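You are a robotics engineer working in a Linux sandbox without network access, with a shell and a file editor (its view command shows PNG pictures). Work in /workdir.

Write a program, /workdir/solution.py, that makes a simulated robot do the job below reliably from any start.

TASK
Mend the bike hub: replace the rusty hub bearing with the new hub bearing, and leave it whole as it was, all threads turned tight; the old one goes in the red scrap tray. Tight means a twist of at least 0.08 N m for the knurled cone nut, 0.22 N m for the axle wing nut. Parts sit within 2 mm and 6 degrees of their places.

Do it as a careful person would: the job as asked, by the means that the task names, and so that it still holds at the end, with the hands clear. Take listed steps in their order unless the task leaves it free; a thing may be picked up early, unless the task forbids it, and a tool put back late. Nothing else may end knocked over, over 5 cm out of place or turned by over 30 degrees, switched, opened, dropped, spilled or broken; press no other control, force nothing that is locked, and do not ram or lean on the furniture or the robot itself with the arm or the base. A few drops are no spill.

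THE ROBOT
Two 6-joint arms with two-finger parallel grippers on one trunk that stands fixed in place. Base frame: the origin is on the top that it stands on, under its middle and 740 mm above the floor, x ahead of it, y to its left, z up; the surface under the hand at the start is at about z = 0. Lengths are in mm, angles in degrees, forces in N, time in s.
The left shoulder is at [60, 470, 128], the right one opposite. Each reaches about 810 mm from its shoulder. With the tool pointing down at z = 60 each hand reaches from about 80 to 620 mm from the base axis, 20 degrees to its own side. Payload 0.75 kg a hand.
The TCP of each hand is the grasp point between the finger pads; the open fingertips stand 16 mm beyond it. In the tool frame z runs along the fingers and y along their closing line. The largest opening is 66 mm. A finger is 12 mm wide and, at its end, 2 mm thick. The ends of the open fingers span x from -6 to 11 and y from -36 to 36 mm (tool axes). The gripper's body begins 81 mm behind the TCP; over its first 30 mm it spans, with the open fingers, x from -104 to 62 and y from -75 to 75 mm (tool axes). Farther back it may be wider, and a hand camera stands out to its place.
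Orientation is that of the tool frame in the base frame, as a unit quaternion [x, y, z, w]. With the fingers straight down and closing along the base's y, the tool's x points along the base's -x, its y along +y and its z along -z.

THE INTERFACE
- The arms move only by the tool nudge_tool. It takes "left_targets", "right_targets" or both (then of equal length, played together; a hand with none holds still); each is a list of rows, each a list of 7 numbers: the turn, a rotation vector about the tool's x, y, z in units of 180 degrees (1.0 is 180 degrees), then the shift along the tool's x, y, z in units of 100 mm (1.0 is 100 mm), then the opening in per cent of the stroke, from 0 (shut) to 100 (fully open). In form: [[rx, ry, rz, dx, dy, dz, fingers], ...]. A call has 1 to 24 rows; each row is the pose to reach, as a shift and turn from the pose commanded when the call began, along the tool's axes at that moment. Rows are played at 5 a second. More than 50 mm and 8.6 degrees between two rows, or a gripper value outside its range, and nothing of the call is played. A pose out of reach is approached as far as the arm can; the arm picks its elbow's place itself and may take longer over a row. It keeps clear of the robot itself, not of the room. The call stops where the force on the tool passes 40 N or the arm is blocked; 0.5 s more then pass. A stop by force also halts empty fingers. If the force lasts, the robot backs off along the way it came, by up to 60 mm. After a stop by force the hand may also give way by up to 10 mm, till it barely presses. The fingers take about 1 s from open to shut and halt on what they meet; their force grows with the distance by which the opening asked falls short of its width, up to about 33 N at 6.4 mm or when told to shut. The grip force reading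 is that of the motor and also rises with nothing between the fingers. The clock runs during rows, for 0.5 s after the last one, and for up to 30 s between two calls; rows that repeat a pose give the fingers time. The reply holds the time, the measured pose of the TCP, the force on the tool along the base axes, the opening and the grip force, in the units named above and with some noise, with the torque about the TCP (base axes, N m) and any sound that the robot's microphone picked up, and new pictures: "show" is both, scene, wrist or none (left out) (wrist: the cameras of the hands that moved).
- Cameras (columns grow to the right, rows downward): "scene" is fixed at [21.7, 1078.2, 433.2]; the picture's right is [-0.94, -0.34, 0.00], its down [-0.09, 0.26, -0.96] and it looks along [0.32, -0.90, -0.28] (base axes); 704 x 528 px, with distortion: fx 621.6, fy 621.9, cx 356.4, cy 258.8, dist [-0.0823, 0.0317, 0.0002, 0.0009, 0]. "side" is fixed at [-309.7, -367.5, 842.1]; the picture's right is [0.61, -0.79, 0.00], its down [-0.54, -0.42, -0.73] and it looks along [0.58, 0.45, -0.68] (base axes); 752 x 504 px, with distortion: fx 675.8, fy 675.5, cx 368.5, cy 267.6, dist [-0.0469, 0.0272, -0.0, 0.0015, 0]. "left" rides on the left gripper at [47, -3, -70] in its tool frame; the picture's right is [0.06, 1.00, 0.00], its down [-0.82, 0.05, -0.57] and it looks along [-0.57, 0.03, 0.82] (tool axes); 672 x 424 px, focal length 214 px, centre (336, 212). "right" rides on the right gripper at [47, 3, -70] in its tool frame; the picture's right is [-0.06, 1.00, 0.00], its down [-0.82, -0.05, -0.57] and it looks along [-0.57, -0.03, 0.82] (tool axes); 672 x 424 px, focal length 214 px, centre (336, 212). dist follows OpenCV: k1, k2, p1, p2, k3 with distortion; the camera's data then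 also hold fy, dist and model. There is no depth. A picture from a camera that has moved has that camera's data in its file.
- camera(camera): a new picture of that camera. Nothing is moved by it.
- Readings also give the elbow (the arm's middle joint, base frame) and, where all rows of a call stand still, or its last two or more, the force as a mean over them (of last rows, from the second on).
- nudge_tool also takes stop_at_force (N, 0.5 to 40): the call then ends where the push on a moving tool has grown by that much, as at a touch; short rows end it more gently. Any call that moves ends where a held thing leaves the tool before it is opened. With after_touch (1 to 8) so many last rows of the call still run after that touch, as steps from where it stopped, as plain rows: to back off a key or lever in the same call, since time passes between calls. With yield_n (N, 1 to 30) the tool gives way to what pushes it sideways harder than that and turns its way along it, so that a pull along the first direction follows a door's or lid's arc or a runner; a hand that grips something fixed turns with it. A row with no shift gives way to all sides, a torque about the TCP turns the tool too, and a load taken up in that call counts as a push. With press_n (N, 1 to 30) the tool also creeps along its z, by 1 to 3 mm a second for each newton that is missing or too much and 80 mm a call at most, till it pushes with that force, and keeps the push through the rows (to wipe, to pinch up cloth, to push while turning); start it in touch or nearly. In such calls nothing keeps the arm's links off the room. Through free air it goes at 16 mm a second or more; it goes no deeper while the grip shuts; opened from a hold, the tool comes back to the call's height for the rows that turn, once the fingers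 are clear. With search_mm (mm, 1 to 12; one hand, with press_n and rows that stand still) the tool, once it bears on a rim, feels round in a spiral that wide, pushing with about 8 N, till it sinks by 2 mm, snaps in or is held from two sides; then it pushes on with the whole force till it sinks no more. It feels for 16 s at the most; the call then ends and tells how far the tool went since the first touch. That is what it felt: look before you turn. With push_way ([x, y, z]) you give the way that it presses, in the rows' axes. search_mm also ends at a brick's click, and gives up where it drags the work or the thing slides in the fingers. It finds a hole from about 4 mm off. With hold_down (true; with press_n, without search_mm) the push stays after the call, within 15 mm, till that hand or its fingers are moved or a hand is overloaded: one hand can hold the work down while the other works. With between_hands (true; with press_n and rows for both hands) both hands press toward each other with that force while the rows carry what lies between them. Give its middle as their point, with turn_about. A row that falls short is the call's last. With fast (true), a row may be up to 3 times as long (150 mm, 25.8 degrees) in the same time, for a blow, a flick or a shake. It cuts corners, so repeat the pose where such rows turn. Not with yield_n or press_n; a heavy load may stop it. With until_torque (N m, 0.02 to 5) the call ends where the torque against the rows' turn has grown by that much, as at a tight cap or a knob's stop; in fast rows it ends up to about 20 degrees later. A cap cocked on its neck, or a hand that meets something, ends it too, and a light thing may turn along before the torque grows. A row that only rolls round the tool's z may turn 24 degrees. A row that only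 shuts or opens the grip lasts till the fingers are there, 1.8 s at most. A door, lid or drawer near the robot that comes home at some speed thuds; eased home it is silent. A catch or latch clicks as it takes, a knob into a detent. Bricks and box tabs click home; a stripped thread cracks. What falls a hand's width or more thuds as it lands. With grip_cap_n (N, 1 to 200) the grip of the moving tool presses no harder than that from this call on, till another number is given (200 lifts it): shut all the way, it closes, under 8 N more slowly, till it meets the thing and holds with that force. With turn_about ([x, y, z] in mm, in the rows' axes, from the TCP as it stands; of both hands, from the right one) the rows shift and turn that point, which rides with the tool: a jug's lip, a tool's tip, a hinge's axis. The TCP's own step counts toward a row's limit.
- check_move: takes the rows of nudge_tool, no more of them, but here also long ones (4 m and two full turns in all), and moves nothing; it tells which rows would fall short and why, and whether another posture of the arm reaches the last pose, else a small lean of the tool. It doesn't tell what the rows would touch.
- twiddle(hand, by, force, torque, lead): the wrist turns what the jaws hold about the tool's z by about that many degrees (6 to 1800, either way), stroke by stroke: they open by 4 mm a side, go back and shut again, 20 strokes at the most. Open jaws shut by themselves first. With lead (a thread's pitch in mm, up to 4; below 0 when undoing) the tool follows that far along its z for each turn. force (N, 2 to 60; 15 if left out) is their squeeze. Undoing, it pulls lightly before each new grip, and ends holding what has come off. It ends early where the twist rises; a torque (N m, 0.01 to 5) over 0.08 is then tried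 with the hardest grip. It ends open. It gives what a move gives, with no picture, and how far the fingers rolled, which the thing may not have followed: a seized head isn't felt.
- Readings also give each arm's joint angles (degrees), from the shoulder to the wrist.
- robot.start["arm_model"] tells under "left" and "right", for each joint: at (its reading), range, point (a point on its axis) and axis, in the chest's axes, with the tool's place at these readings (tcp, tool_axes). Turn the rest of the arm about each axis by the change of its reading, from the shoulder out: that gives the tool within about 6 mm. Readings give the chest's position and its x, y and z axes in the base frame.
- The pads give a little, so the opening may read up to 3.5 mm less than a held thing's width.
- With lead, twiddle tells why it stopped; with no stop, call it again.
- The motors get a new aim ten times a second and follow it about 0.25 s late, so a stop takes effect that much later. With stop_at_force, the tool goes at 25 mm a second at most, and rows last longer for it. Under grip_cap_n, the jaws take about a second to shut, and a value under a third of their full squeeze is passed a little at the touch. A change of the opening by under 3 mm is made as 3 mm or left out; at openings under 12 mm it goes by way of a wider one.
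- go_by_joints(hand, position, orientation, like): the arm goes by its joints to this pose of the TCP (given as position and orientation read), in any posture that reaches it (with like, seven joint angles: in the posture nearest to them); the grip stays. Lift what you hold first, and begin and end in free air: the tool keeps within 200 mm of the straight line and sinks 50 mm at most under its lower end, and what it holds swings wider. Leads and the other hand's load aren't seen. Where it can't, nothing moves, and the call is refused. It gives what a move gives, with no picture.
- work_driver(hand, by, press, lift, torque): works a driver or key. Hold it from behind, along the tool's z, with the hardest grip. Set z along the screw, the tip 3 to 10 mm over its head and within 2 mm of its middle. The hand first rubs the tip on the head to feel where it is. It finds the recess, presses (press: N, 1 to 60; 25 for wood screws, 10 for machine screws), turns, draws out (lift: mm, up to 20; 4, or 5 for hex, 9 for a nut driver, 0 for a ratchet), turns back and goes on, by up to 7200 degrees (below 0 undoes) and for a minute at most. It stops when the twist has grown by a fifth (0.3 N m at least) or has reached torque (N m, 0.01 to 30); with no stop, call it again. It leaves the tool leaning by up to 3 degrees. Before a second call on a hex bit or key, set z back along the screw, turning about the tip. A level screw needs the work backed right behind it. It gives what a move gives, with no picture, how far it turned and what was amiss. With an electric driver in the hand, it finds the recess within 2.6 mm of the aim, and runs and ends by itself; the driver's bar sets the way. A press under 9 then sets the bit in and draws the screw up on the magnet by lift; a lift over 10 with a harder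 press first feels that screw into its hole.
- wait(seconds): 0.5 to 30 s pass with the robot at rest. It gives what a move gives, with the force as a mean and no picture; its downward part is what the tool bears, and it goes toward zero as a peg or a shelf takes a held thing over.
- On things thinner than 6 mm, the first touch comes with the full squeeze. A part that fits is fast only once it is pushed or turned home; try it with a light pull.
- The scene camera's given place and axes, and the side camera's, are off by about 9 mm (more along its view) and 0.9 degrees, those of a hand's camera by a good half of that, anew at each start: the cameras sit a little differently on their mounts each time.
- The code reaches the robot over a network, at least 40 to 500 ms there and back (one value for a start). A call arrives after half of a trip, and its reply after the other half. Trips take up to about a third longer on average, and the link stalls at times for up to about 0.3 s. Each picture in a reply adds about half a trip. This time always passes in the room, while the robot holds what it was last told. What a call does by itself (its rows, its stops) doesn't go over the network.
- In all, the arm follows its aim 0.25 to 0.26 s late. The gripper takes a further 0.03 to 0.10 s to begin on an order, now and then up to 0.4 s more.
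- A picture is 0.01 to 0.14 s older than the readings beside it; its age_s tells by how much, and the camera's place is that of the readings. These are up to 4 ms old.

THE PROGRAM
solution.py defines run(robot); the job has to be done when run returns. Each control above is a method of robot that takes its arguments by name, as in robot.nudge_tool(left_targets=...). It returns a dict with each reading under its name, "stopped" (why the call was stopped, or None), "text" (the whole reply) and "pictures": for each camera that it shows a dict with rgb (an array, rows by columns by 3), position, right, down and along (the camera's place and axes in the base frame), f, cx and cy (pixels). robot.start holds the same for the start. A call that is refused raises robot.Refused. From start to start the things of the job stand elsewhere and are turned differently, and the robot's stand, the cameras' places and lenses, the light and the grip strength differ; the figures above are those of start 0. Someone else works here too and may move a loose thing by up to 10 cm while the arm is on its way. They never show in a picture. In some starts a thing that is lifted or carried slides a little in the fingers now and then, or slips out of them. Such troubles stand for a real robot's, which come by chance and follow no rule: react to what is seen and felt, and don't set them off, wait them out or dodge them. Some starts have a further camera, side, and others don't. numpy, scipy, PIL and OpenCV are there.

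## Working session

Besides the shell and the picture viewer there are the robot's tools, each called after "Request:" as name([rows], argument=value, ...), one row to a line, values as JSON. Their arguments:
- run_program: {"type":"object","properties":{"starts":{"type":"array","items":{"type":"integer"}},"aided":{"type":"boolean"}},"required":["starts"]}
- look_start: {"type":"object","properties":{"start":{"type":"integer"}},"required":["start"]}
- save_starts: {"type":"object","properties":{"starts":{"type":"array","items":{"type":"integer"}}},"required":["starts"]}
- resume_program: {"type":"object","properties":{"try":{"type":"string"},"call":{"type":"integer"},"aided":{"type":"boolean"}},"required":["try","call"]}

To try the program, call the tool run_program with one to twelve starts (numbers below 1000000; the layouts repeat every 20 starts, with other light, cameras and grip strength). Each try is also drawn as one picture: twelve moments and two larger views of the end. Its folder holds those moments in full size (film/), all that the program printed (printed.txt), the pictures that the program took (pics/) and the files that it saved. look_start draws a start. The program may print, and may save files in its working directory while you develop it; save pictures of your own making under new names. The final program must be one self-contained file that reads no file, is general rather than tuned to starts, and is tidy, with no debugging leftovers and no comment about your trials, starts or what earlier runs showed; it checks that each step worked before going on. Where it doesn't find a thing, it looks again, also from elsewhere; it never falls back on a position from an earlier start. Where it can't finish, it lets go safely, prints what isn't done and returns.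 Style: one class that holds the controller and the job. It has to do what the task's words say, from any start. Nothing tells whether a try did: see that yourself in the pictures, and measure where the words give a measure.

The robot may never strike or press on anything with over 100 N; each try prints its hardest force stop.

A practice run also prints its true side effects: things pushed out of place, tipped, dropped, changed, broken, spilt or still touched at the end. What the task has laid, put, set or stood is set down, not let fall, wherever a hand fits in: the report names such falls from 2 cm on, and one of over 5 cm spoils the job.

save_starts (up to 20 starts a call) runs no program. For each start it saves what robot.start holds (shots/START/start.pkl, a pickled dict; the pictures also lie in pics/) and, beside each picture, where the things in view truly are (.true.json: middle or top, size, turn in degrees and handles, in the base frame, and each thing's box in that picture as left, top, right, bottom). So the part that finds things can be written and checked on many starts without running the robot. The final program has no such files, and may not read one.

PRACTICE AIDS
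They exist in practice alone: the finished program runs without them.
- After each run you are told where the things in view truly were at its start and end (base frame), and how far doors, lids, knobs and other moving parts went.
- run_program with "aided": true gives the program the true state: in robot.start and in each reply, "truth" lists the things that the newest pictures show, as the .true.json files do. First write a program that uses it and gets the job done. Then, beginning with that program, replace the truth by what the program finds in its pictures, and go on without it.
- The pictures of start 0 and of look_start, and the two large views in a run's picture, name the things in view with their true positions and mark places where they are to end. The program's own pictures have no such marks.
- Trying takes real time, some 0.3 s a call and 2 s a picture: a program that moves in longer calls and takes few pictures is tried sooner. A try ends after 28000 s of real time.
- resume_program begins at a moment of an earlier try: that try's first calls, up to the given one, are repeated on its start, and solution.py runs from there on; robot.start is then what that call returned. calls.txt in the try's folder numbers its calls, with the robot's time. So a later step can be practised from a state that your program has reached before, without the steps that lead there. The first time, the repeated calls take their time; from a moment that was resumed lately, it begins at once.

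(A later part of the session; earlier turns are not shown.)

```bash
cd /workdir; sed -n 520,960p dev/job.py
```

```text
    def weight_torques(self, joints):
        tool, pivots, axes = self.chain(joints)
        centres = np.array([(pivots[1] + pivots[2]) / 2, (pivots[2] + pivots[4]) / 2, apply(tool, (-8, 0, -120))])
        weights = np.array([0.8, 0.7, 0.9]) * 9.81e-3 * (np.arange(6)[:, None] <= [1, 2, 5])
        return ((np.cross(centres - pivots[:, None], -UP) * axes[:, None]).sum(2) * weights).sum(1)

    def tool_at(self, joints, state=None):
        """Where the tool truly is at these joint readings."""
        state = self.state if state is None else state
        tool = nudge(state[BASE]) @ self.chain(joints + state[OFFSET] + state[SAG] * self.weight_torques(joints))[0]
        return pose(tool[:3, 3] + state[LOCAL][:3], rot(np.radians(state[LOCAL][3:])) @ tool[:3, :3])

    def mount(self, state=None):
        return self.given_mount @ nudge((self.state if state is None else state)[MOUNT])

    def in_camera(self, view, frame=None, state=None):
        """A frame of the room as the camera of a view sees it."""
        room = inverse(self.tool_at(view.joints, state) @ self.mount(state))
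        return room if frame is None else room @ frame

    def solve(self, target, joints):
        joints = np.array(joints, float)
        for _ in range(30):
            miss = miss_of(self.tool_at(joints), target)
            if np.abs(miss).max() < 0.02:
                inside = (joints > self.limits[:, 0] + 3).all() and (joints < self.limits[:, 1] - 3).all()
                return joints if inside and joints[2] > 23 and abs(joints[3]) < 85 and joints[4] > 12 else None
            change = np.linalg.lstsq(self.jacobian(joints), miss, rcond=None)[0]
            joints += change * min(1, 20 / (np.abs(change).max() + 1e-9))
        return None

    def outward(self, place):
        """The heading from the shoulder to a place; there the wrist is in the middle of its roll."""
        return np.degrees(np.arctan2(*(place[:2] - self.pivots[0][:2])[::-1]))

    def reach(self, target):
        outward = self.outward(target[:3, 3])
        roll = wrap(turn_of(target) - outward)
        for seed in (roll, roll - 360 * np.sign(roll)):
            joints = self.solve(target, [-outward, 10, 70, 0, 70, seed])
            if joints is not None:
                return joints
        return None

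    # ------------------------------------------------------------ readings

    def read_pose(self, hand):
        return pose(self.reply[f"{hand}_position"], Rotation.from_quat(self.reply[f"{hand}_orientation"]).as_matrix())

    def read_joints(self):
        """The joint readings, made finer by the reading of the tool's place."""
        joints = np.array(self.reply["left_joint angles"])[JOINTS]
        slopes = self.jacobian(joints)[:3]
        miss = self.reply["left_position"] - self.chain(joints)[0][:3, 3]
        return joints + slopes.T @ np.linalg.solve(slopes @ slopes.T + 6 * np.eye(3), miss)

    @property
    def tool(self):
        return self.tool_at(self.joints)

    @property
    def gap(self):
        return self.reply["left_finger_gap"]

    @property
    def axle(self):
        return self.state[HUB][:2]

    @property
    def held_height(self):
        return (self.tool @ self.grasp)[2, 3]

    # ------------------------------------------------------------ motion

    def resync(self):
        self.order, self.aimed, self.bias = self.joints.copy(), self.joints.copy(), np.zeros(6)

    def rows(self, orders):
        steps = [step_of(inverse(self.chain(self.order)[0]) @ self.chain(order)[0]) for order in orders]
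        return [[*(step[3:] / 180), *(step[:3] / 100), min(self.opening / 66, 1) * 100] for step in steps]

    def play(self, orders, opening=None, free=True, **options):
        """Plays joint orders as rows; in free air, learns each joint's offset and dead band on the way.

        Returns False where a nut's twist ends the move, or the fingers slide off a part that is still on the axle.
        """
        self.opening = self.opening if opening is None else opening
        fine = [self.order]
        for order in orders:
            step = step_of(inverse(self.chain(fine[-1])[0]) @ self.chain(order)[0])
            rolls = np.abs(order - fine[-1])[:5].max() < 1e-6
            count = int(max(np.linalg.norm(step[:3]) / 44, np.abs(order - fine[-1])[5] / 23 if rolls
                            else np.linalg.norm(step[3:]) / 8)) + 1
            fine += list(np.linspace(fine[-1], order, count + 1)[1:])
        for first in range(1, len(fine), 24):
            piece, expected, way = fine[first:first + 24], self.joints, np.zeros(6)
            self.reply = self.robot.nudge_tool(left_targets=self.rows(piece), **options)
            self.joints, self.order = self.read_joints(), piece[-1]
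            stop = self.reply["stopped"] or ""
            if stop or "short" in self.reply["text"]:
                self.resync()
                if "torque" in stop or ("left the tool" in stop and not self.held):
                    return False
                raise RuntimeError(stop or "the arm fell short")
        if free:
            for order in piece:
                dragged = np.clip(expected, order - self.bias - self.slack, order - self.bias + self.slack)
                expected, way = dragged, np.where(np.abs(dragged - expected) > 0.01, np.sign(dragged - expected), way)
            lag = np.clip(expected - self.joints, -0.7, 0.7)
            self.bias = np.clip(self.bias + 0.9 * lag, -2, 2)
            self.slack = np.clip(self.slack + 0.06 * lag * way, SLACK / 2, SLACK * 2)
        return True

    def line(self, target, start, pace=30.0):
        """Joint angles along the straight way from a posture to a pose."""
        first = self.tool_at(start)
        way = miss_of(first, target)
        count = int(max(np.linalg.norm(way[:3]) / pace, np.linalg.norm(way[3:]) / 6)) + 1
        path = [start]
        for step in np.outer(np.arange(1, count + 1) / count, way):
            path.append(self.solve(pose(first[:3, 3] + step[:3], rot(np.radians(step[3:])) @ first[:3, :3]), path[-1]))
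            if path[-1] is None:
                raise RuntimeError("a pose is out of reach")
        return path[1:]

    def follow(self, path, **options):
        """Plays a path, leading each joint by its dead band."""
        ways = np.clip(np.diff([self.aimed] + path, axis=0) / 0.03, -1, 1)
        self.aimed = path[-1]
        orders = [joints + self.bias + self.slack * way for joints, way in zip(path, ways)]
        return self.play(orders + orders[-1:], **options)

    def go(self, target, pace=30.0, **options):
        return self.follow(self.line(target, self.aimed, pace), **options)

    def rise(self, by, pace=15.0):
        self.aimed = self.joints.copy()
        self.follow(self.climb(self.joints, self.tool[2, 3] + by, pace))

    def cruise_height(self):
        """The height of the tool at which it and its load pass over the hub."""
        return CRUISE_HEIGHT + max(18, np.linalg.norm(self.grasp[:3, 3]) if self.held else 0)

    def climb(self, joints, height, pace=30.0):
        """Joint angles straight up from a posture to a height, or as far toward it as the arm reaches."""
        path, frame = [joints], self.tool_at(joints)
        rise = height - frame[2, 3]
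        for by in np.linspace(0, rise, int(rise / pace) + 2)[1:] if rise > 4 else ():
            joints = self.solve(raised(frame, by), path[-1])
            if joints is None:
                break
            path.append(joints)
        return path

    def route(self, target):
        """A path up, across and down to a pose, clear of tall things and of the robot itself; else None."""
        end, choices = self.reach(target), []
        for high in self.cruise_height() + np.array([0, 50, 110]) if end is not None else ():
            up, down = self.climb(self.joints, high), self.climb(end, high)
            dense = [self.chain(joints)[0] for joints in np.linspace(up[-1], down[-1], 9)]
            steps = np.array([miss_of(*pair) for pair in zip(dense, dense[1:])]) / [36, 36, 36, 7.5, 7.5, 7.5]
            count = int(8 * np.linalg.norm(steps.reshape(-1, 3), axis=1).max()) + 1
            for bow in (0, 12, -12):
                way = np.linspace(up[-1], down[-1], count + 1)
                way[:, 0] += bow * np.sin(np.linspace(0, np.pi, count + 1))
                across = [self.climb(joints, high)[-1] for joints in way[1:-1]]
                room = [self.tall_room(joints) for joints in [up[-1], down[-1]] + across]
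                choices.append((min(min(room) - min(*room[:2], 25), -3), up[1:] + across + down[::-1]))
                if choices[-1][0] == -3 and self.allowed(choices[-1][1]):
                    return choices[-1][1]
        tight = sorted((choice for choice in choices if choice[0] < -3), key=lambda choice: -choice[0])
        return next((path for _, path in tight if self.allowed(path)), None)

    def tall_room(self, joints):
        """How far the hand is from the tall things on the table."""
        if self.fixed_rooms is None:
            return np.inf
        points = apply(self.tool_at(joints), hand_points(66))
        return self.room_at(self.fixed_rooms, points[points[:, 2] < MAP_STEP[2] * MAP_SIZE[2]]).min(initial=np.inf)

    def allowed(self, path):
        """Asks the robot whether it would follow a path; only the trunk can be in doubt."""
        if min(np.hypot(*self.tool_at(joints)[:2, 3]) for joints in path) > 190:
            return True
        return "short" not in self.robot.check_move(left_targets=self.rows(path[::-(len(path) // 24 + 1)][::-1]))["text"]

    def travel(self, target, opening=None):
        path = self.route(target)
        if path is None:
            raise RuntimeError("a pose is out of reach")
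        self.aimed = self.joints.copy()
        self.follow(path, opening=opening)

    def look_down_on(self, place, side=0.0, height=250.0):
        """A view of a place on the table, from as nearly above it as the arm reaches; else None."""
        heading = self.outward(place) + side
        for tilt, back in ((0, 0), (15, 85), (25, 150), (35, 220)):
            above = pose(polar(-back, heading, height) + [*place, 0], hand_turn(heading, tilt))
            joints = self.reach(above)
            if joints is not None and self.tall_room(joints) > 10 and self.route(above):
                self.travel(above, None if self.held else 66)
                return self.look()
        return None

    def settle(self, target, within=1.0, height=1.0, tries=6):
        """Creeps onto a pose in single steps, each time with the fewest joints that will do."""
        scale = np.array([within, within, height, 0.8, 0.8, 1.5])
        for attempt in range(tries + 1):
            miss = miss_of(self.tool, target) / scale
            self.aimed = self.joints.copy()
            if max(np.hypot(*miss[:2]), *np.abs(miss[2:])) < 1 + 0.12 * attempt:
                return True
            if attempt == tries:
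                return False
            slopes, choices = self.jacobian(self.joints) / scale[:, None], []
            lead = self.order - self.bias - self.joints
            for chosen in lattice(*[(0, 1)] * 6)[1:]:
                change = np.linalg.lstsq(slopes * chosen, miss, rcond=None)[0] * chosen
                reverses = change * lead < np.abs(change) * self.slack / 2
                doubt = slopes * chosen * np.where(reverses, 0.05 + 0.2 * self.slack, 0.05)
                choices.append((((slopes @ change - miss) ** 2).sum() + (doubt ** 2).sum(), change))
            change = min(choices, key=lambda choice: choice[0])[1]
            eased = np.clip(lead, -0.7 * self.slack, 0.7 * self.slack)
            self.play([self.joints + self.bias + np.where(change != 0, change + self.slack * np.sign(change), eased)])

    def fingers(self, opening):
        self.play([self.order], opening, free=False)

    def let_go(self, opening):
        """Takes the push off and opens the fingers."""
        self.aimed = self.joints.copy()
        self.follow([self.joints], opening=opening, free=False)
        if self.gap < opening - 4:
            self.fingers(opening)
        self.held = None

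    def roll(self, angle, rise=0.0, pace=22.5, **options):
        count = max(int(np.ceil(abs(angle) / pace)), 1)
        change = np.linalg.solve(self.jacobian(self.joints), [0, 0, rise, 0, 0, 0]) * (np.arange(6) < 5)
        self.aimed = self.aimed + change + [0, 0, 0, 0, 0, angle]
        orders = [self.order + [0, 0, 0, 0, 0, angle * (k + 1) / count] for k in range(count)]
        if rise:
            orders = orders[:count // 2] + [order + change for order in [self.order, *orders][count // 2:]]
        return self.play(orders, free=False, **options)

    def clear_right_hand(self):
        hand = self.read_pose("right")
        way = hand[:3, :3].T @ (RIGHT_HAND_REST - hand[:3, 3])
        if np.linalg.norm(way) > 60:
            shifts = np.linspace(0, way, min(int(np.linalg.norm(way) / 40) + 2, 25))[1:]
            self.robot.nudge_tool(right_targets=[[0, 0, 0, *(shift / 100), 100] for shift in shifts])

    # ------------------------------------------------------------ seeing

    def look(self):
        self.play([self.order], free=False, show="wrist")
        kept = np.exp(-np.abs((self.joints - self.filtered_at) / [20, 20, 20, 20, 20, 90]).sum())
        fade = np.ones(len(SPREAD))
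        fade[LOCAL] = kept
        self.state, self.cover = self.state * fade, self.cover * np.outer(fade, fade)
        self.cover[LOCAL, LOCAL] += np.diag(SPREAD[LOCAL] ** 2) * (1.05 - kept ** 2)
        self.filtered_at = self.joints
        return self.last_view()

    def last_view(self):
        """The newest picture, with the pixels that the fingers leave clear."""
        view = make_view(self.reply["pictures"]["left"], self.joints, self.gap)
        covered = np.zeros(view.soft.shape[:2], np.uint8)
        corners = np.array([(8, 1.3, 16), (7.5, 0, 16), (-1.9, 0, 16), (-27, 7, -55), (-27, 40, -55), (19, 27, -40), (17, 5, -40)])
        for side in (-1, 1):
            points = apply(inverse(self.mount()), (corners + [0, view.gap / 2, 0]) * [1, side, 1])
            cv2.fillConvexPoly(covered, cv2.convexHull(np.clip(project(view, points), -5e3, 5e3).astype(np.int32)), 1)
        covered[[0, -1]] = covered[:, [0, -1]] = 1
        view.clear = cv2.dilate(covered, np.ones((7, 7), np.uint8)) == 0
        return view

    def outline(self, view, shape, screens=()):
        """A function from a frame in the camera's to the edges of a shape there that nothing hides."""
        def edges(frame):
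            points, sides = shape_edges(shape, inverse(frame)[:3, 3])
            shown = sample(view, view.clear, apply(frame, points))
            for screen, screen_frame in screens:
                back = inverse(screen_frame)
                shown &= ~hidden(screen, apply(back @ frame, points), back[:3, 3], 1.0)
            return points[shown], sides[shown]
        return edges

    def calibrate(self, view, outline, placed, guess=None, spans=(5, 3, 2)):
        """Updates the filter from a model whose frame in the camera's is placed(state)."""
        frame = placed(self.state)
        slopes = np.stack([step_of(inverse(frame) @ placed(self.state + d)) * 1e3 for d in np.eye(len(SPREAD)) * 1e-3], 1)
        cover = slopes @ self.cover @ slopes.T
        step, gained, share = fit_edges(view, outline, frame, cover, guess, spans)
        self.note("calibrate", step, share)
        if share < 0.6:
            return False
        gain = self.cover @ slopes.T @ np.linalg.inv(cover)
        self.state = self.state + gain @ step
        self.cover = self.cover - gain @ (cover - np.linalg.inv(gained + np.linalg.inv(cover))) @ gain.T
        return True

    def see_fingers(self, view, reach=0):
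        edges = finger_edges(view.gap)
        shifts = lattice(around(reach, 1), around(reach, 1), around(reach, 1.5))
        guess = best_placing(view, lambda frame: edges, [inverse(self.mount())], shifts)
        return self.calibrate(view, lambda frame: edges, lambda state: inverse(self.mount(state)), guess)

    def hub_frame(self, state=None):
        x, y, turn = (self.state if state is None else state)[HUB]
        return upright(x, y, 0, turn)

    def hub_shape(self, without=None):
        shape = list(STAND)
        for name, height in self.stack.items():
            if name != without and not (name in ("old", "new") and "shell" in self.stack):
                known = name in self.turns and name == list(self.stack)[-1]
                shape += moved(PARTS[name].shape if known else PARTS[name].plain,
                               self.turns[name] - self.state[HUB][2] if known else 0, height)
        return shape

    def see_hub(self, view, reach=0, guess=None):
        def placed(state):
            return self.in_camera(view, self.hub_frame(state), state)
        screens = [(PARTS[self.held].shape, inverse(self.mount()) @ self.grasp)] if self.held else []
        outline, frame = self.outline(view, self.hub_shape(), screens), placed(self.state)
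        if reach:
            shifts = lattice(around(reach, 1), around(reach, 1), [0]) @ frame[:3, :3].T
            guess = best_placing(view, outline, [frame], shifts)
        return self.calibrate(view, outline, placed, guess)

    def painted(self, view, name, frame):
        """The share of the part's top that has its colour, of what is in sight."""
        colour, radius, height = PARTS[name].paint
        points = apply(frame, polar(radius, np.arange(0, 360, 15), height))
        return sample(view, view.colours[colour] | view.colours["glare"], points).sum() / max(sample(view, view.clear, points).sum(), 6)

    def match(self, view, name, frame, shifts, spread, screens=()):
        """Seeks a part near a frame of the room, in any turn. Returns how well it fits and its frame."""
        outline, seen = self.outline(view, PARTS[name].shape, screens), self.in_camera(view, frame)
        shifts = shifts @ seen[:3, :3].T
        for span, step in PARTS[name].turn_steps or [(0, 1)]:
            seen = best_placing(view, outline, [seen @ upright(0, 0, 0, turn) for turn in around(span / 2, step)], shifts)
            shifts = np.zeros((1, 3))
        spread = np.array([*spread, 3 if PARTS[name].turn_steps else 0.01])
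        step, _, share = fit_edges(view, outline, seen, np.diag(spread ** 2))
        seen = seen @ nudge(step)
        frame = inverse(self.in_camera(view)) @ seen
        self.note("match", name, frame[:3, 3], turn_of(frame), step, share, self.painted(view, name, seen))
        return share * (self.painted(view, name, seen) > 0.4), upright(*frame[:3, 3], turn_of(frame))

    def see_loose(self, view, name, reach=4, least=0.6):
        """Checks that a part lies where it is believed to, and refines that place."""
        frame = self.loose[name]
        if lean_of(frame) > 0.1:
            fit, frame = self.fit_silhouette([view], name, apply(frame, PARTS[name].middle), [frame[:3, :3]], reach)
            found = fit > 0.3
        else:
            fit, frame = self.match(view, name, frame, flat_grid(reach, 0.8), (2, 2, 1, 0.3, 0.3))
            found = fit > least
        if found:
            self.loose[name] = frame
        return found

    def see_on_axle(self, view, name, low, high):
        """Checks that a part is the top one on the axle, between two heights, and notes its height and turn."""
        shifts = lattice(around(1, 1), around(1, 1), around((high - low) / 2, 1))
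        share, frame = self.match(view, name, upright(*self.axle, (low + high) / 2, self.turns.get(name, 0)), shifts,
                                  (1, 1, 2, 0.3, 0.3), [(STAND[-4:], self.in_camera(view, self.hub_frame()))])
        if share > 0.55:
            self.turns[name] = turn_of(frame)
            return frame[2, 3]
        return None

    def see_held(self, view, name):
        """Measures how the part sits in the fingers; if it is not where it was, seeks it where it may have slid."""
        camera = self.mount()
        outline, frame = self.outline(view, PARTS[name].shape), inverse(camera) @ self.first_grasp
        spin_spread = 3 if PARTS[name].turn_steps else 0.01
        step, _, share = fit_edges(view, outline, frame, np.diag(np.square([1, 1, 0.8, 1, 1, spin_spread])))
        self.note("held", name, (camera @ frame @ nudge(step))[:3, 3], step, share, self.gap)
        if share < 0.72 or np.linalg.norm(step[:3]) > 1.5:
            pad = pose((2, 0, 12))
            frames = [inverse(camera) @ pad @ nudge([0, 0, 0, 0, lean, 0]) @ inverse(pad) @ self.first_grasp for lean in around(24, 4)]
            frames = [frame for frame in frames if inverse(frame)[2, 3] > PARTS[name].height + 14] or [frame]
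            slid = best_placing(view, outline, frames, lattice(around(8, 0.8), [0], around(8, 0.8)) @ camera[:3, :3])
            further, _, better = fit_edges(view, outline, slid, np.diag(np.square([1.5, 1.5, 1.5, 1.5, 1.5, spin_spread])))
            self.note("held wide", (camera @ slid @ nudge(further))[:3, 3], step_of(inverse(frame) @ slid @ nudge(further)), better)
            if better > max(share + 0.14, 0.65):
                frame, step, share = slid, further, better
                self.first_grasp = camera @ frame @ nudge(step)
        if share > 0.5:
            self.grasp = camera @ frame @ nudge(step)
        return share > 0.5

    # ------------------------------------------------------------ finding

    def gold_spots(self, view):
        """Where the cone nut may be: gold patches of its size, with table round them."""
        count, _, stats, centres = cv2.connectedComponentsWithStats(
            cv2.morphologyEx((view.colours["gold"] & view.clear).astype(np.uint8), cv2.MORPH_CLOSE, np.ones((9, 9))))
        camera, spots = inverse(self.in_camera(view)), []
        for (_, _, wide, tall, area), centre in zip(stats[1:], centres[1:]):
            ray = camera[:3, :3] @ [*((centre - view.centre) / view.f), 1]
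            depth = (PARTS["cone"].seat + 8 - camera[2, 3]) / min(ray[2], -1e-3)
            spot = camera[:3, 3] + ray * depth
            ground = self.in_camera(view, upright(*spot[:2]))
            table = sample(view, view.colours["table"], apply(ground, polar(90, np.arange(0, 360, 10), 0))).mean()
            if 25 < max(wide, tall) * depth / view.f < 75 and table > 0.3:
                spots.append((area * table, spot[:2]))
        return [spot for _, spot in sorted(spots, key=lambda found: -found[0])]

    def lock_on_hub(self, view, spot):
        """Finds the nuts and the stand's plate apart, as the camera's lean is still unknown, and then the whole."""
        frame, kept = self.in_camera(view, upright(*spot)), self.state.copy()
        flat = frame[:3, :3].T
        nuts = [body for name in ("cone", "spacer", "wing") for body in moved(PARTS[name].plain, 0, PARTS[name].seat)]
        gold = self.outline(view, CONE_PAINT, [(nuts[1:], frame)])
        top = best_placing(view, self.outline(view, nuts), [frame], flat_grid(18, 1) @ flat, ("gold", gold))
        screens = [(self.hub_shape()[len(STAND):], top)]
        blue = self.outline(view, PLATE_PAINT, screens)
        plate = best_placing(view, self.outline(view, STAND[:6], screens), [top @ upright(turn=turn) for turn in around(90, 5)],
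                             flat_grid(20, 1.6) @ flat, ("blue", blue))
        for colour, points in (("gold", apply(top, gold(frame)[0])), ("blue", apply(plate, blue(plate)[0]))):
            if sample(view, view.colours[colour], points).sum() < max(8, 0.6 * len(points)):
                return False
        lean = np.cross(UP, unit(apply(inverse(plate) @ top, UP * 140)))
        foot = inverse(self.in_camera(view)) @ plate
        self.state[HUB] = *foot[:2, 3], turn_of(foot)
        if not self.see_hub(view, guess=plate @ pose(turn=rot(lean))):
            self.state = kept
        return self.state is not kept

    def find_hub(self):
        for place in SURVEY_PLACES:
            view = self.look_down_on(place, height=330)
            if view:
                self.see_fingers(view)
                if any(self.lock_on_hub(view, spot) for spot in self.gold_spots(view)[:4]):
                    return view
        raise RuntimeError("the hub was not found")
```

```bash
cd /workdir; sed -n 960,1370p dev/job.py
```

```text
    def evidence(self, view, name):
        """1 where a pixel speaks for the part, -1 against it, and 0 where other things may account for it."""
        colour, colours = PARTS[name].paint[0], view.colours
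        things = [(self.hub_shape(name)[0 if colour == "blue" else 2:], self.hub_frame())]
        things += [(PARTS[key].shape, frame) for key, frame in self.loose.items() if key != name]
        lumps = [apply(self.in_camera(view, frame), lump) for shape, frame in things for lump in lumps_of(shape)]
        known = silhouette([project(view, lump) for lump in lumps if lump[:, 2].min() > 10], 0, view.clear.shape[::-1])
        ground = (colours["table"] | colours["red"] | colours["blue"]) & ~colours[colour]
        own = colours[colour] | (colours["grey"] | colours["glare"]) * (colour in ("grey", "blue"))
        weight = np.where(own, 1, 0.6 if colour == "grey" else 0.2) * (1 - cv2.dilate(known, np.ones((3, 3))))
        return (np.where(ground, -1, weight) * view.clear).astype(np.float32)

    def likely_places(self, views, name):
        """Patches of the part's colour and size on which all views agree, on the table or on the hub."""
        this, levels = PARTS[name], np.arange(24) * MAP_STEP[2] + 5
        on_hub = np.linalg.norm(MAP_CELLS - self.axle, axis=2) < 45
        possible = (self.heights < 48)[..., None] & (on_hub[..., None] | (levels < 46))
        points, votes = np.argwhere(possible) * MAP_STEP + MAP_START + UP * 5, np.zeros(possible.shape, np.float32)
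        for view in views:
            evidence, seen = self.evidence(view, name), apply(self.in_camera(view), points)
            sizes = np.geomspace(2, 32, 5)
            size = np.abs(np.log(0.6 * this.radius * view.f / np.maximum(seen[:, 2:], 1) / sizes)).argmin(1)
            for index, blur in enumerate(sizes):
                patches = np.subtract(*(cv2.GaussianBlur(evidence, (0, 0), blur * wider) for wider in (1, 2.2)))
                votes[tuple(np.argwhere(possible)[size == index].T)] += sample(view, patches, seen[size == index])
        peaks = np.argwhere((votes == ndimage.maximum_filter(votes, (9, 9, 5))) & (votes > 0.1 * len(views)))
        return peaks[np.argsort(-votes[tuple(peaks.T)])][:6] * MAP_STEP + MAP_START + UP * 5

    def fit_silhouette(self, views, name, middle, turns, reach):
        """Of some turns of a part near a place, refines the one that suits the views best.

        Returns its score and its frame. Each view may shift the silhouette; the rays through it give the place.
        """
        this = PARTS[name]
        seen = [(view, self.evidence(view, name), self.in_camera(view)) for view in views]

        def best_of(turns, middle, blur, reach):
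            fits = [[place_silhouette(view, evidence, this, camera @ pose(middle - turn @ this.middle, turn), blur, reach)
                     for view, evidence, camera in seen] for turn in turns]
            scores = [np.mean([score for score, _ in fit]) for fit in fits]
            best, normal, move = np.argmax(scores), np.diag([0.01, 0.01, 100 if len(views) == 1 else 0.01]), np.zeros(3)
            for (score, shift), (view, _, camera) in zip(fits[best], seen):
                ray = unit(camera[:3, :3].T @ [*((project(view, apply(camera, middle)) + shift - view.centre) / view.f), 1])
                across = (np.eye(3) - np.outer(ray, ray)) * max(score, 0) ** 2
                normal, move = normal + across, move + across @ (inverse(camera)[:3, 3] - middle)
            return scores[best], turns[best], middle + np.linalg.solve(normal, move)

        _, rough, middle = best_of(turns, middle, 3, reach)
        results = []
        for turn in [rough] + [rough @ FINGERS_DOWN] * (len(turns) > 1 and not this.two_faced):
            for step in (10, 10, 5, 2.5) if len(turns) > 1 else (0,):
                tips = lattice((0, -1, 1), (0, -1, 1), (0, -1, 1) if this.grips[1] == 180 else [0]) * np.radians(step)
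                score, turn, middle = best_of([turn @ rot(tip) for tip in tips], middle, 2, 5)
            results.append((score, pose(middle - turn @ this.middle, turn)))
        score, frame = max(results, key=lambda result: result[0])
        if this.two_faced and frame[2, 2] < 0:
            frame = frame @ pose(2 * this.middle, FINGERS_DOWN)
        self.note("silhouette", name, apply(frame, this.middle), lean_of(frame), np.array([r[0] for r in results]))
        return score, raised(frame, max(-self.bottom_of(name, frame), 0))

    @staticmethod
    def bottom_of(name, frame):
        return apply(frame, np.vstack(PARTS[name].lumps))[:, 2].min()

    def spot_part(self, views, name):
        """Where the part may be, the likeliest first: scores and frames."""
        turns = all_turns(PARTS[name])[::5 if PARTS[name].grips[1] == 180 else 1]
        fits = [self.fit_silhouette(views, name, place, turns, 12) for place in self.likely_places(views, name)]
        return sorted(fits, key=lambda fit: -fit[0])

    def look_closely(self, name, place):
        """Slanting views of a place from three sides."""
        views, rooms = [], self.room_map()
        for side in (-110, 0, 110):
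            turns = [hand_turn(self.outward(place) + side + aside, tilt) for aside in around(45, 15) for tilt in (10, 25, 40)]
            targets = [pose(place + UP * 12 - turn[:, 2] * (50 + PARTS[name].height / 2), turn) for turn in turns]
            target, room = self.roomiest(targets, 66, rooms, [0.2 * abs(tilt_of(target) - 30) for target in targets])
            if room > 8:
                self.travel(target, 66)
                views.append(self.look())
        return views

    def identify(self, name, place):
        """Looks closely at a place; if the part is there, notes how it lies."""
        this, views = PARTS[name], self.look_closely(name, place)
        if len(views) < 2:
            return False
        score, frame = self.fit_silhouette(views, name, place, all_turns(this), 18)
        if score < 0.42:
            return False
        self.loose[name] = frame
        if tilt_of(frame) < 15:
            height = frame[2, 3] if lean_of(frame) < 90 else max(self.bottom_of(name, frame), 0)
            self.loose[name] = upright(*apply(frame, this.middle)[:2], height, turn_of(frame))
            if not self.see_loose(views[-1], name, 5, 0.6 if lean_of(frame) < 6 else 0.75):
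                self.loose[name] = frame
        return True

    def find_part(self, name, near):
        """Seeks a part, however it lies: first near a place, then all over the table."""
        self.loose.pop(name, None)
        views = []
        for stations in ([(near, side) for side in (-110, 0, 110)], [(place, 0) for place in SURVEY_PLACES]):
            views += filter(None, [self.look_down_on(place, side) for place, side in stations])
            for score, frame in self.spot_part(views, name)[:2] if views else ():
                if score > 0.2 and self.identify(name, apply(frame, PARTS[name].middle)):
                    return
        raise RuntimeError(f"the {PARTS[name].label} was not found")

    def spot_tray(self, views):
        """Finds the tray as the red oblong of the right size."""
        points = np.dstack([MAP_CELLS, np.full(MAP_SIZE[:2], TRAY.rim - 3)])
        red, table = (np.any([sample(view, view.colours[colour], apply(self.in_camera(view), points)) for view in views], 0)
                      for colour in ("red", "table"))
        labels, count = ndimage.label(ndimage.binary_opening(red & ~table, iterations=2))
        for label in range(1, count + 1):
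            centre, sides, turn = cv2.minAreaRect(MAP_CELLS[labels == label].astype(np.float32))
            self.note("tray", centre, sides, turn)
            if np.abs(np.sort(sides)[::-1] - TRAY.half * 2).max() < 22:
                self.tray = upright(*centre, 0, turn + 90 * (sides[0] < sides[1]))
                return True
        return False

    # ------------------------------------------------------------ room to move

    def map_heights(self, views):
        """Whatever lies in front of bare table or tray in some view is free; the rest may be taken."""
        self.heights = np.full(MAP_SIZE[:2], MAP_STEP[2] * MAP_SIZE[2])
        for view in views:
            bare = ndimage.binary_closing(view.colours["table"] | view.colours["red"], iterations=2)
            for height in np.arange(MAP_SIZE[2]) * MAP_STEP[2]:
                open_cells = self.heights > height
                points = np.c_[MAP_CELLS[open_cells], np.full(open_cells.sum(), height)]
                self.heights[open_cells] = np.where(sample(view, bare, apply(self.in_camera(view), points)), height, self.heights[open_cells])
        self.clear_map(self.axle, 72)

    def clear_map(self, place, radius):
        """Takes a known thing out of the map of heights."""
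        self.heights = ndimage.grey_opening(self.heights * (np.linalg.norm(MAP_CELLS - place, axis=2) > radius), (4, 4))

    def raise_overhangs(self):
        """What adjoins a tall thing may be its overhang, and so counts as tall; the trunk has its own model."""
        labels, _ = ndimage.label((self.heights > 0) & (np.linalg.norm(MAP_CELLS, axis=2) > 75))
        self.heights[np.isin(labels, labels[(self.heights > 200) & (labels > 0)])] = self.heights.max()

    def room_map(self, without=()):
        """The distance from each cell of space to the nearest thing."""
        heights = self.heights.astype(float)
        posts = TRUNK + [(frame[:2, 3], PARTS[name].radius, frame[2, 3] + PARTS[name].height)
                         for name, frame in self.loose.items() if name not in without]
        cells = np.dstack([MAP_CELLS, np.zeros(MAP_SIZE[:2])])
        if "hub" not in without:
            posts += [(self.axle, 5, AXLE_TIP)] + [(self.axle, PARTS[name].radius, height + PARTS[name].height)
                                                   for name, height in self.stack.items()]
            for body in STAND[:2]:
                inside = (np.abs(apply(inverse(self.hub_frame()), cells)[..., :2]) < body["outline"][0] + 1).all(2)
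                heights = np.maximum(heights, inside * (body["high"] + 4))
        if self.tray is not None:
            inset = (TRAY.half - np.abs(apply(inverse(self.tray), cells)[..., :2])).min(2)
            heights = np.maximum(heights, ((inset > -3) & ((inset < 8) | ("tray" not in without))) * TRAY.rim)
        for place, radius, top in posts:
            heights = np.maximum(heights, (np.linalg.norm(MAP_CELLS - place, axis=2) < radius + 1) * top)
        return ndimage.distance_transform_edt(heights[..., None] <= np.arange(MAP_SIZE[2]) * MAP_STEP[2], MAP_STEP)

    @staticmethod
    def room_at(rooms, points):
        return ndimage.map_coordinates(rooms, ((points - MAP_START) / MAP_STEP).T, order=1, mode="nearest") - 2

    def roomiest(self, targets, opening, rooms, costs=None, moves=((0, 70),)):
        """Of some poses, the reachable one that leaves the hand most room at least cost; and that room.

        The arm must also manage each of `moves` from there: a turn about the vertical and a rise.
        """
        points = [apply(upright(turn=turn), apply(target, hand_points(opening)) - target[:3, 3]) + target[:3, 3]
                  for target in targets for turn, _ in moves]
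        room = np.reshape([min(self.room_at(rooms, hand).min(), 40 * (hand[:, 2].min() - 0.9)) for hand in points], (-1, len(moves))).min(1)
        rolls = np.array([wrap(turn_of(target) - self.outward(target[:3, 3]) - 100 * self.failures) for target in targets])
        costs = 0.02 * np.abs(rolls) + (0.25 * np.array([tilt_of(target) for target in targets]) if costs is None else costs)
        for index in np.argsort(costs - np.minimum(room, 20) - 2 * np.minimum(room, 8) - 10 * np.minimum(room, 2)):
            target = targets[index]
            joints = self.reach(target) if room[index] > -2.1 else None
            if joints is None or abs(joints[5]) > ROLL_END + 5 or joints[4] < 28:
                continue
            onward = [pose(target[:3, 3] + UP * rise, spin(turn) @ target[:3, :3]) for turn, rise in moves]
            if all(self.solve(frame, joints) is not None for frame in onward) and self.route(target):
                return target, room[index]
        return None, -9

    def grip_pose(self, name, frame, heading, tilt=0.0):
        """The tool's pose for the usual grip; heading and tilt are counted in the part's frame."""
        turn = hand_turn(heading, tilt)
        pad = turn @ (0 if PARTS[name].pitch else 2, 0, 12 + min(PARTS[name].tip, 0) * 0.8)
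        lowest = min((turn @ (x, 0, 16))[2] for x in (-2, 8))
        return frame @ pose((-pad[0], -pad[1], PARTS[name].tip - lowest), turn)

    def usual_grips(self, name, tilts):
        first, step = PARTS[name].grips
        return [self.grip_pose(name, np.eye(4), heading, tilt) for heading in range(first, first + 360, step) for tilt in tilts]

    @staticmethod
    def turning_grips(name):
        """Poses of the tool in the part's frame that pinch it from any side."""
        (height, offset, _), turns = PARTS[name].pinch, (90, 270) if PARTS[name].grips[1] == 180 else range(0, 360, 15)
        return [pose(UP * height, hand_turn(heading, tilt)) @ pose((-2.5, offset, -11))
                for heading in turns for tilt in range(-180, 180, 5)]

    def choose_grip(self, name):
        """How to take a loose part so that it can be set upright: the tool's pose in its frame, and the gap."""
        this, frame = PARTS[name], self.loose[name]
        grips = [(grip, this.width) for grip in self.usual_grips(name, (0, 8, 15, 22, 28, 38, 46, -15, -28, -38, -44))]
        if lean_of(frame) > 0.1:
            grips += [(grip, this.pinch[2]) for grip in self.turning_grips(name)]
        grips = [(grip, width) for grip, width in grips if (frame @ grip)[2, 2] < -0.6]
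        slants = np.array([180 - lean_of(grip) for grip, _ in grips])
        costs = 0.25 * slants + 2 * np.maximum(slants - 46, 0) + [8 * (width != this.width) + 4 * (grip[2, 0] > 0.01) for grip, width in grips]
        in_tray = self.tray is not None and (np.abs(apply(inverse(self.tray), frame[:3, 3])[:2]) < TRAY.half).all()
        rooms = self.room_map([name] + ["tray"] * bool(in_tray) + ["hub"] * bool(frame[2, 3] > 110))
        targets = [frame @ grip for grip, _ in grips]
        target, room = self.roomiest(targets, this.opening, rooms, costs)
        if target is None:
            raise RuntimeError(f"the {this.label} is out of reach")
        grip, width = next(choice for choice, other in zip(grips, targets) if other is target)
        self.note("grip", name, turn_of(target), tilt_of(target), 180 - lean_of(grip), width, room)
        return grip, width

    def holding_poses(self, place, turns):
        """The tool's poses that hold the part upright at a place, in these turns."""
        return [upright(*place, turn) @ inverse(self.grasp) for turn in turns]

    def standing_poses(self, place, turns):
        """The tool's poses that set the held part down at a place, as upright as the hand's bulk allows."""
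        for lean in range(0, 180, 3):
            leaning = pose(turn=rot(np.radians(lean) * unit(np.cross(-inverse(self.grasp)[:3, 2], UP))))
            leaning = raised(leaning, -self.bottom_of(self.held, leaning))
            hand = apply(leaning @ inverse(self.grasp), hand_points(self.gap))
            if hand[:-40, 2].min() > 6 and (leaning @ inverse(self.grasp))[2, 2] < -0.35:
                break
        leaning = raised(leaning, max(2 - hand[:, 2].min(), 0))
        return [upright(*place, turn) @ leaning @ inverse(self.grasp) for turn in turns]

    def choose_spot(self):
        """The tool's pose that sets the held part on a free spot of the table."""
        rooms, radius = self.room_map(), PARTS[self.held].radius
        spots = np.c_[lattice(around(320, 16), around(320, 16)) + self.axle, np.zeros(41 ** 2)]
        room = np.minimum(self.room_at(rooms, spots) - radius, spots[:, 0])
        score = (np.minimum(room, 50) - 0.2 * np.maximum(np.linalg.norm(spots[:, :2] - self.axle, axis=1), 150)
                 - 0.2 * np.maximum(np.linalg.norm(spots[:, :2] - self.pivots[0][:2], axis=1), 460))
        if "new" in self.loose:
            score += 0.3 * np.minimum(np.linalg.norm(spots - self.loose["new"][:3, 3], axis=1), 130)
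        stance = self.standing_poses((0, 0, 0), range(0, 360, 30))
        for index in [index for index in np.argsort(-score) if room[index] > 15][:150]:
            passage = np.linspace((*self.axle, CRUISE_HEIGHT), spots[index] + UP * CRUISE_HEIGHT, 12)[4:]
            if self.room_at(rooms, passage).min() > 20:
                target, clear = self.roomiest([pose(spots[index]) @ frame for frame in stance], PARTS[self.held].opening, rooms)
                if clear > 18:
                    return target
        raise RuntimeError("there is no free spot on the table")

    # ------------------------------------------------------------ handling

    @property
    def gripped(self):
        return abs(self.gap - self.width) < 4.5

    @property
    def slant(self):
        """The angle between the fingers and the held part's axis."""
        return 180 - lean_of(self.grasp)

    def grip(self, name, frame, width=None):
        """Shuts the fingers on a part that stands at `frame`."""
        self.fingers(0)
        self.width = width or PARTS[name].width
        if width and self.gap > 0.6 * width:
            self.width = self.gap
        if not self.gripped:
            raise RuntimeError(f"the fingers missed the {PARTS[name].label}")
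        self.note_grasp(frame)

    def note_grasp(self, frame):
        self.first_grasp = self.grasp = inverse(self.tool) @ frame
        if abs(self.grasp[1, 3]) < 4:
            self.grasp[1, 3] = 0

    def check_grip(self):
        if not self.gripped:
            raise RuntimeError(f"the {PARTS[self.held].label} slipped out")

    def check_load(self):
        """Looks, and makes sure that the part is still in the fingers. The view tells whether its seat there is known."""
        view = self.look()
        self.check_grip()
        view.sure = abs(self.width - PARTS[self.held].width) < 4.5 and self.slant < 50 and self.see_held(view, self.held)
        return view

    def pick_up(self, name):
        """Takes a loose part, wherever it lies by now."""
        if name not in self.loose:
            self.find_part(name, self.tool[:2, 3])
        this, first = PARTS[name], self.loose[name]
        grip, width = self.choose_grip(name)

        def target():
            return (self.loose[name] if this.grips[1] > 15 else pose(self.loose[name][:3, 3], first[:3, :3])) @ grip
        self.travel(raised(target(), 35), this.opening if width == this.width else width + min(0.4 * width, 16))
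        for height, reach in ((4, 9), (0, 4)):
            if not self.see_loose(self.look(), name, reach):
                raise RuntimeError(f"the {this.label} is not where it was")
            if height:
                self.go(raised(target(), height + 1), 10)
                self.settle(raised(target(), height), 1.5, 2, 2)
        self.settle(target(), 1.2, 0.8)
        self.grip(name, self.loose[name], width if lean_of(first) > 0.1 else None)
        self.held = name
        del self.loose[name]
        self.rise(30, 10)
        return self.check_load().sure

    def set_down(self, target):
        """Lowers the held part till it stands, lets go and looks at it."""
        name, slant = self.held, self.slant
        self.go(raised(target, 8), 15)
        self.settle(raised(target, 6), 2.5, 3, 2)
        self.go(raised(target, -3.5), 4, free=False)
        self.check_grip()
        if self.tool[2, 3] > target[2, 3] + 9:
            raise RuntimeError(f"the {PARTS[name].label} met something on its way down")
        frame = self.tool @ self.grasp
        self.note("set down", name, frame[:3, 3], lean_of(frame), self.reply["left_wrist_force"])
        self.loose[name] = upright(*frame[:2, 3], max(self.bottom_of(name, target @ self.grasp), 0), turn_of(frame))
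        self.let_go(PARTS[name].opening if slant < 50 else min(self.gap + 14, 66))
        if slant > 50:
            self.go(self.tool @ pose((0, 0, -45)), 6, free=False)
        self.rise(35)
        return self.look()

    def park(self):
        """Sets the held part on a free spot. One that was held askew is turned over in steps till it stands."""
        name = self.held
        for _ in range(4):
            target = self.choose_spot()
            self.travel(raised(target, 40))
            self.check_load()
            place = target @ self.first_grasp
            choices = self.standing_poses((*apply(place, PARTS[name].middle)[:2], 0), range(0, 360, 3))
            if self.see_loose(self.set_down(min(choices, key=lambda frame: np.abs(miss_of(frame, target)[3:]).sum())), name, 6, 0.7):
                return
            self.find_part(name, place[:2, 3])
            if lean_of(self.loose[name]) < 0.1:
                return
            self.pick_up(name)
        raise RuntimeError(f"the {PARTS[name].label} does not come to stand")

    def find_tray(self):
        known = [] if self.tray is None else [self.tray[:2, 3] + offset for offset in ((0, 0), (-20, 90), (60, 0))]
        for place in known + list(SURVEY_PLACES[::-1]):
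            view = self.look_down_on(place)
            if view and self.spot_tray([view]):
                return
        raise RuntimeError("the scrap tray was not found")

    def in_tray(self, name):
        return (np.abs(apply(inverse(self.tray), self.loose[name][:3, 3])[:2]) < TRAY.half).all() and self.loose[name][2, 3] < 18

    def scrap(self):
        """Lays the held bearing in the tray."""
        self.find_tray()
        places = apply(self.tray, lattice((0, -25, 25), (0,), (TRAY.floor,)))
        targets = [target for place in places for target in self.standing_poses(place, range(0, 360, 15))]
        target, room = self.roomiest(targets, 40, self.room_map(["tray"]))
        if target is None:
            raise RuntimeError("the scrap tray is out of reach")
        self.note("scrap", target[:3, 3], turn_of(target), room)
        place = target @ self.grasp
        self.travel(raised(target, 45))
        view = self.check_load()
        floor = apply(self.in_camera(view, place), polar(26, np.arange(0, 360, 15), 0))
        if sample(view, view.colours["table"], floor).mean() > 0.1 or not sample(view, view.colours["red"], floor).any():
            raise RuntimeError("the scrap tray has moved")
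        if not self.see_loose(self.set_down(raised(target, place[2, 3] - (target @ self.grasp)[2, 3])), "old", 6, 0.45):
            self.find_part("old", place[:2, 3])
        if not self.in_tray("old"):
            raise RuntimeError("the rusty bearing is not in the tray")

    # ------------------------------------------------------------ at the axle

    def on_axle(self, name):
        return upright(*self.axle, self.stack[name], self.turns.get(name, 0))

    def close_in(self, name, way):
        """Brings the open fingers round the top part; for a nut, with the wrist set for a stroke this way."""
        this = PARTS[name]
        if this.pitch:
            heading, tilt = self.outward(self.axle) - way * (ROLL_END - 2 if this.grips[1] == 15 else 70), 0
        else:
            bearing, rise = name in ("old", "new"), AXLE_TIP + 25 - self.stack[name]
            targets = [self.on_axle(name) @ grip for grip in self.usual_grips(name, (38, 32) if bearing else (0,))]
            moves = [(turn, by) for turn in ((-SWING, SWING) if bearing else (0,)) for by in (0, rise)]
            best, room = self.roomiest(targets, this.opening, self.room_map(["hub"]), [-0.4 * tilt_of(t) for t in targets], moves)
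            if best is None:
                raise RuntimeError("the axle is out of reach")
            heading, tilt = turn_of(best), tilt_of(best)
            self.note("grip", name, heading, tilt, room)

        def target():
            frame = self.on_axle(name)
            fitting = wrap(turn_of(frame) + this.grips[0] - heading, this.grips[1]) if this.grips[1] > 15 else 0
            return self.grip_pose(name, pose(frame[:3, 3]), heading + fitting, tilt)
        self.travel(raised(target(), 30), this.opening)
        view = self.look()
```

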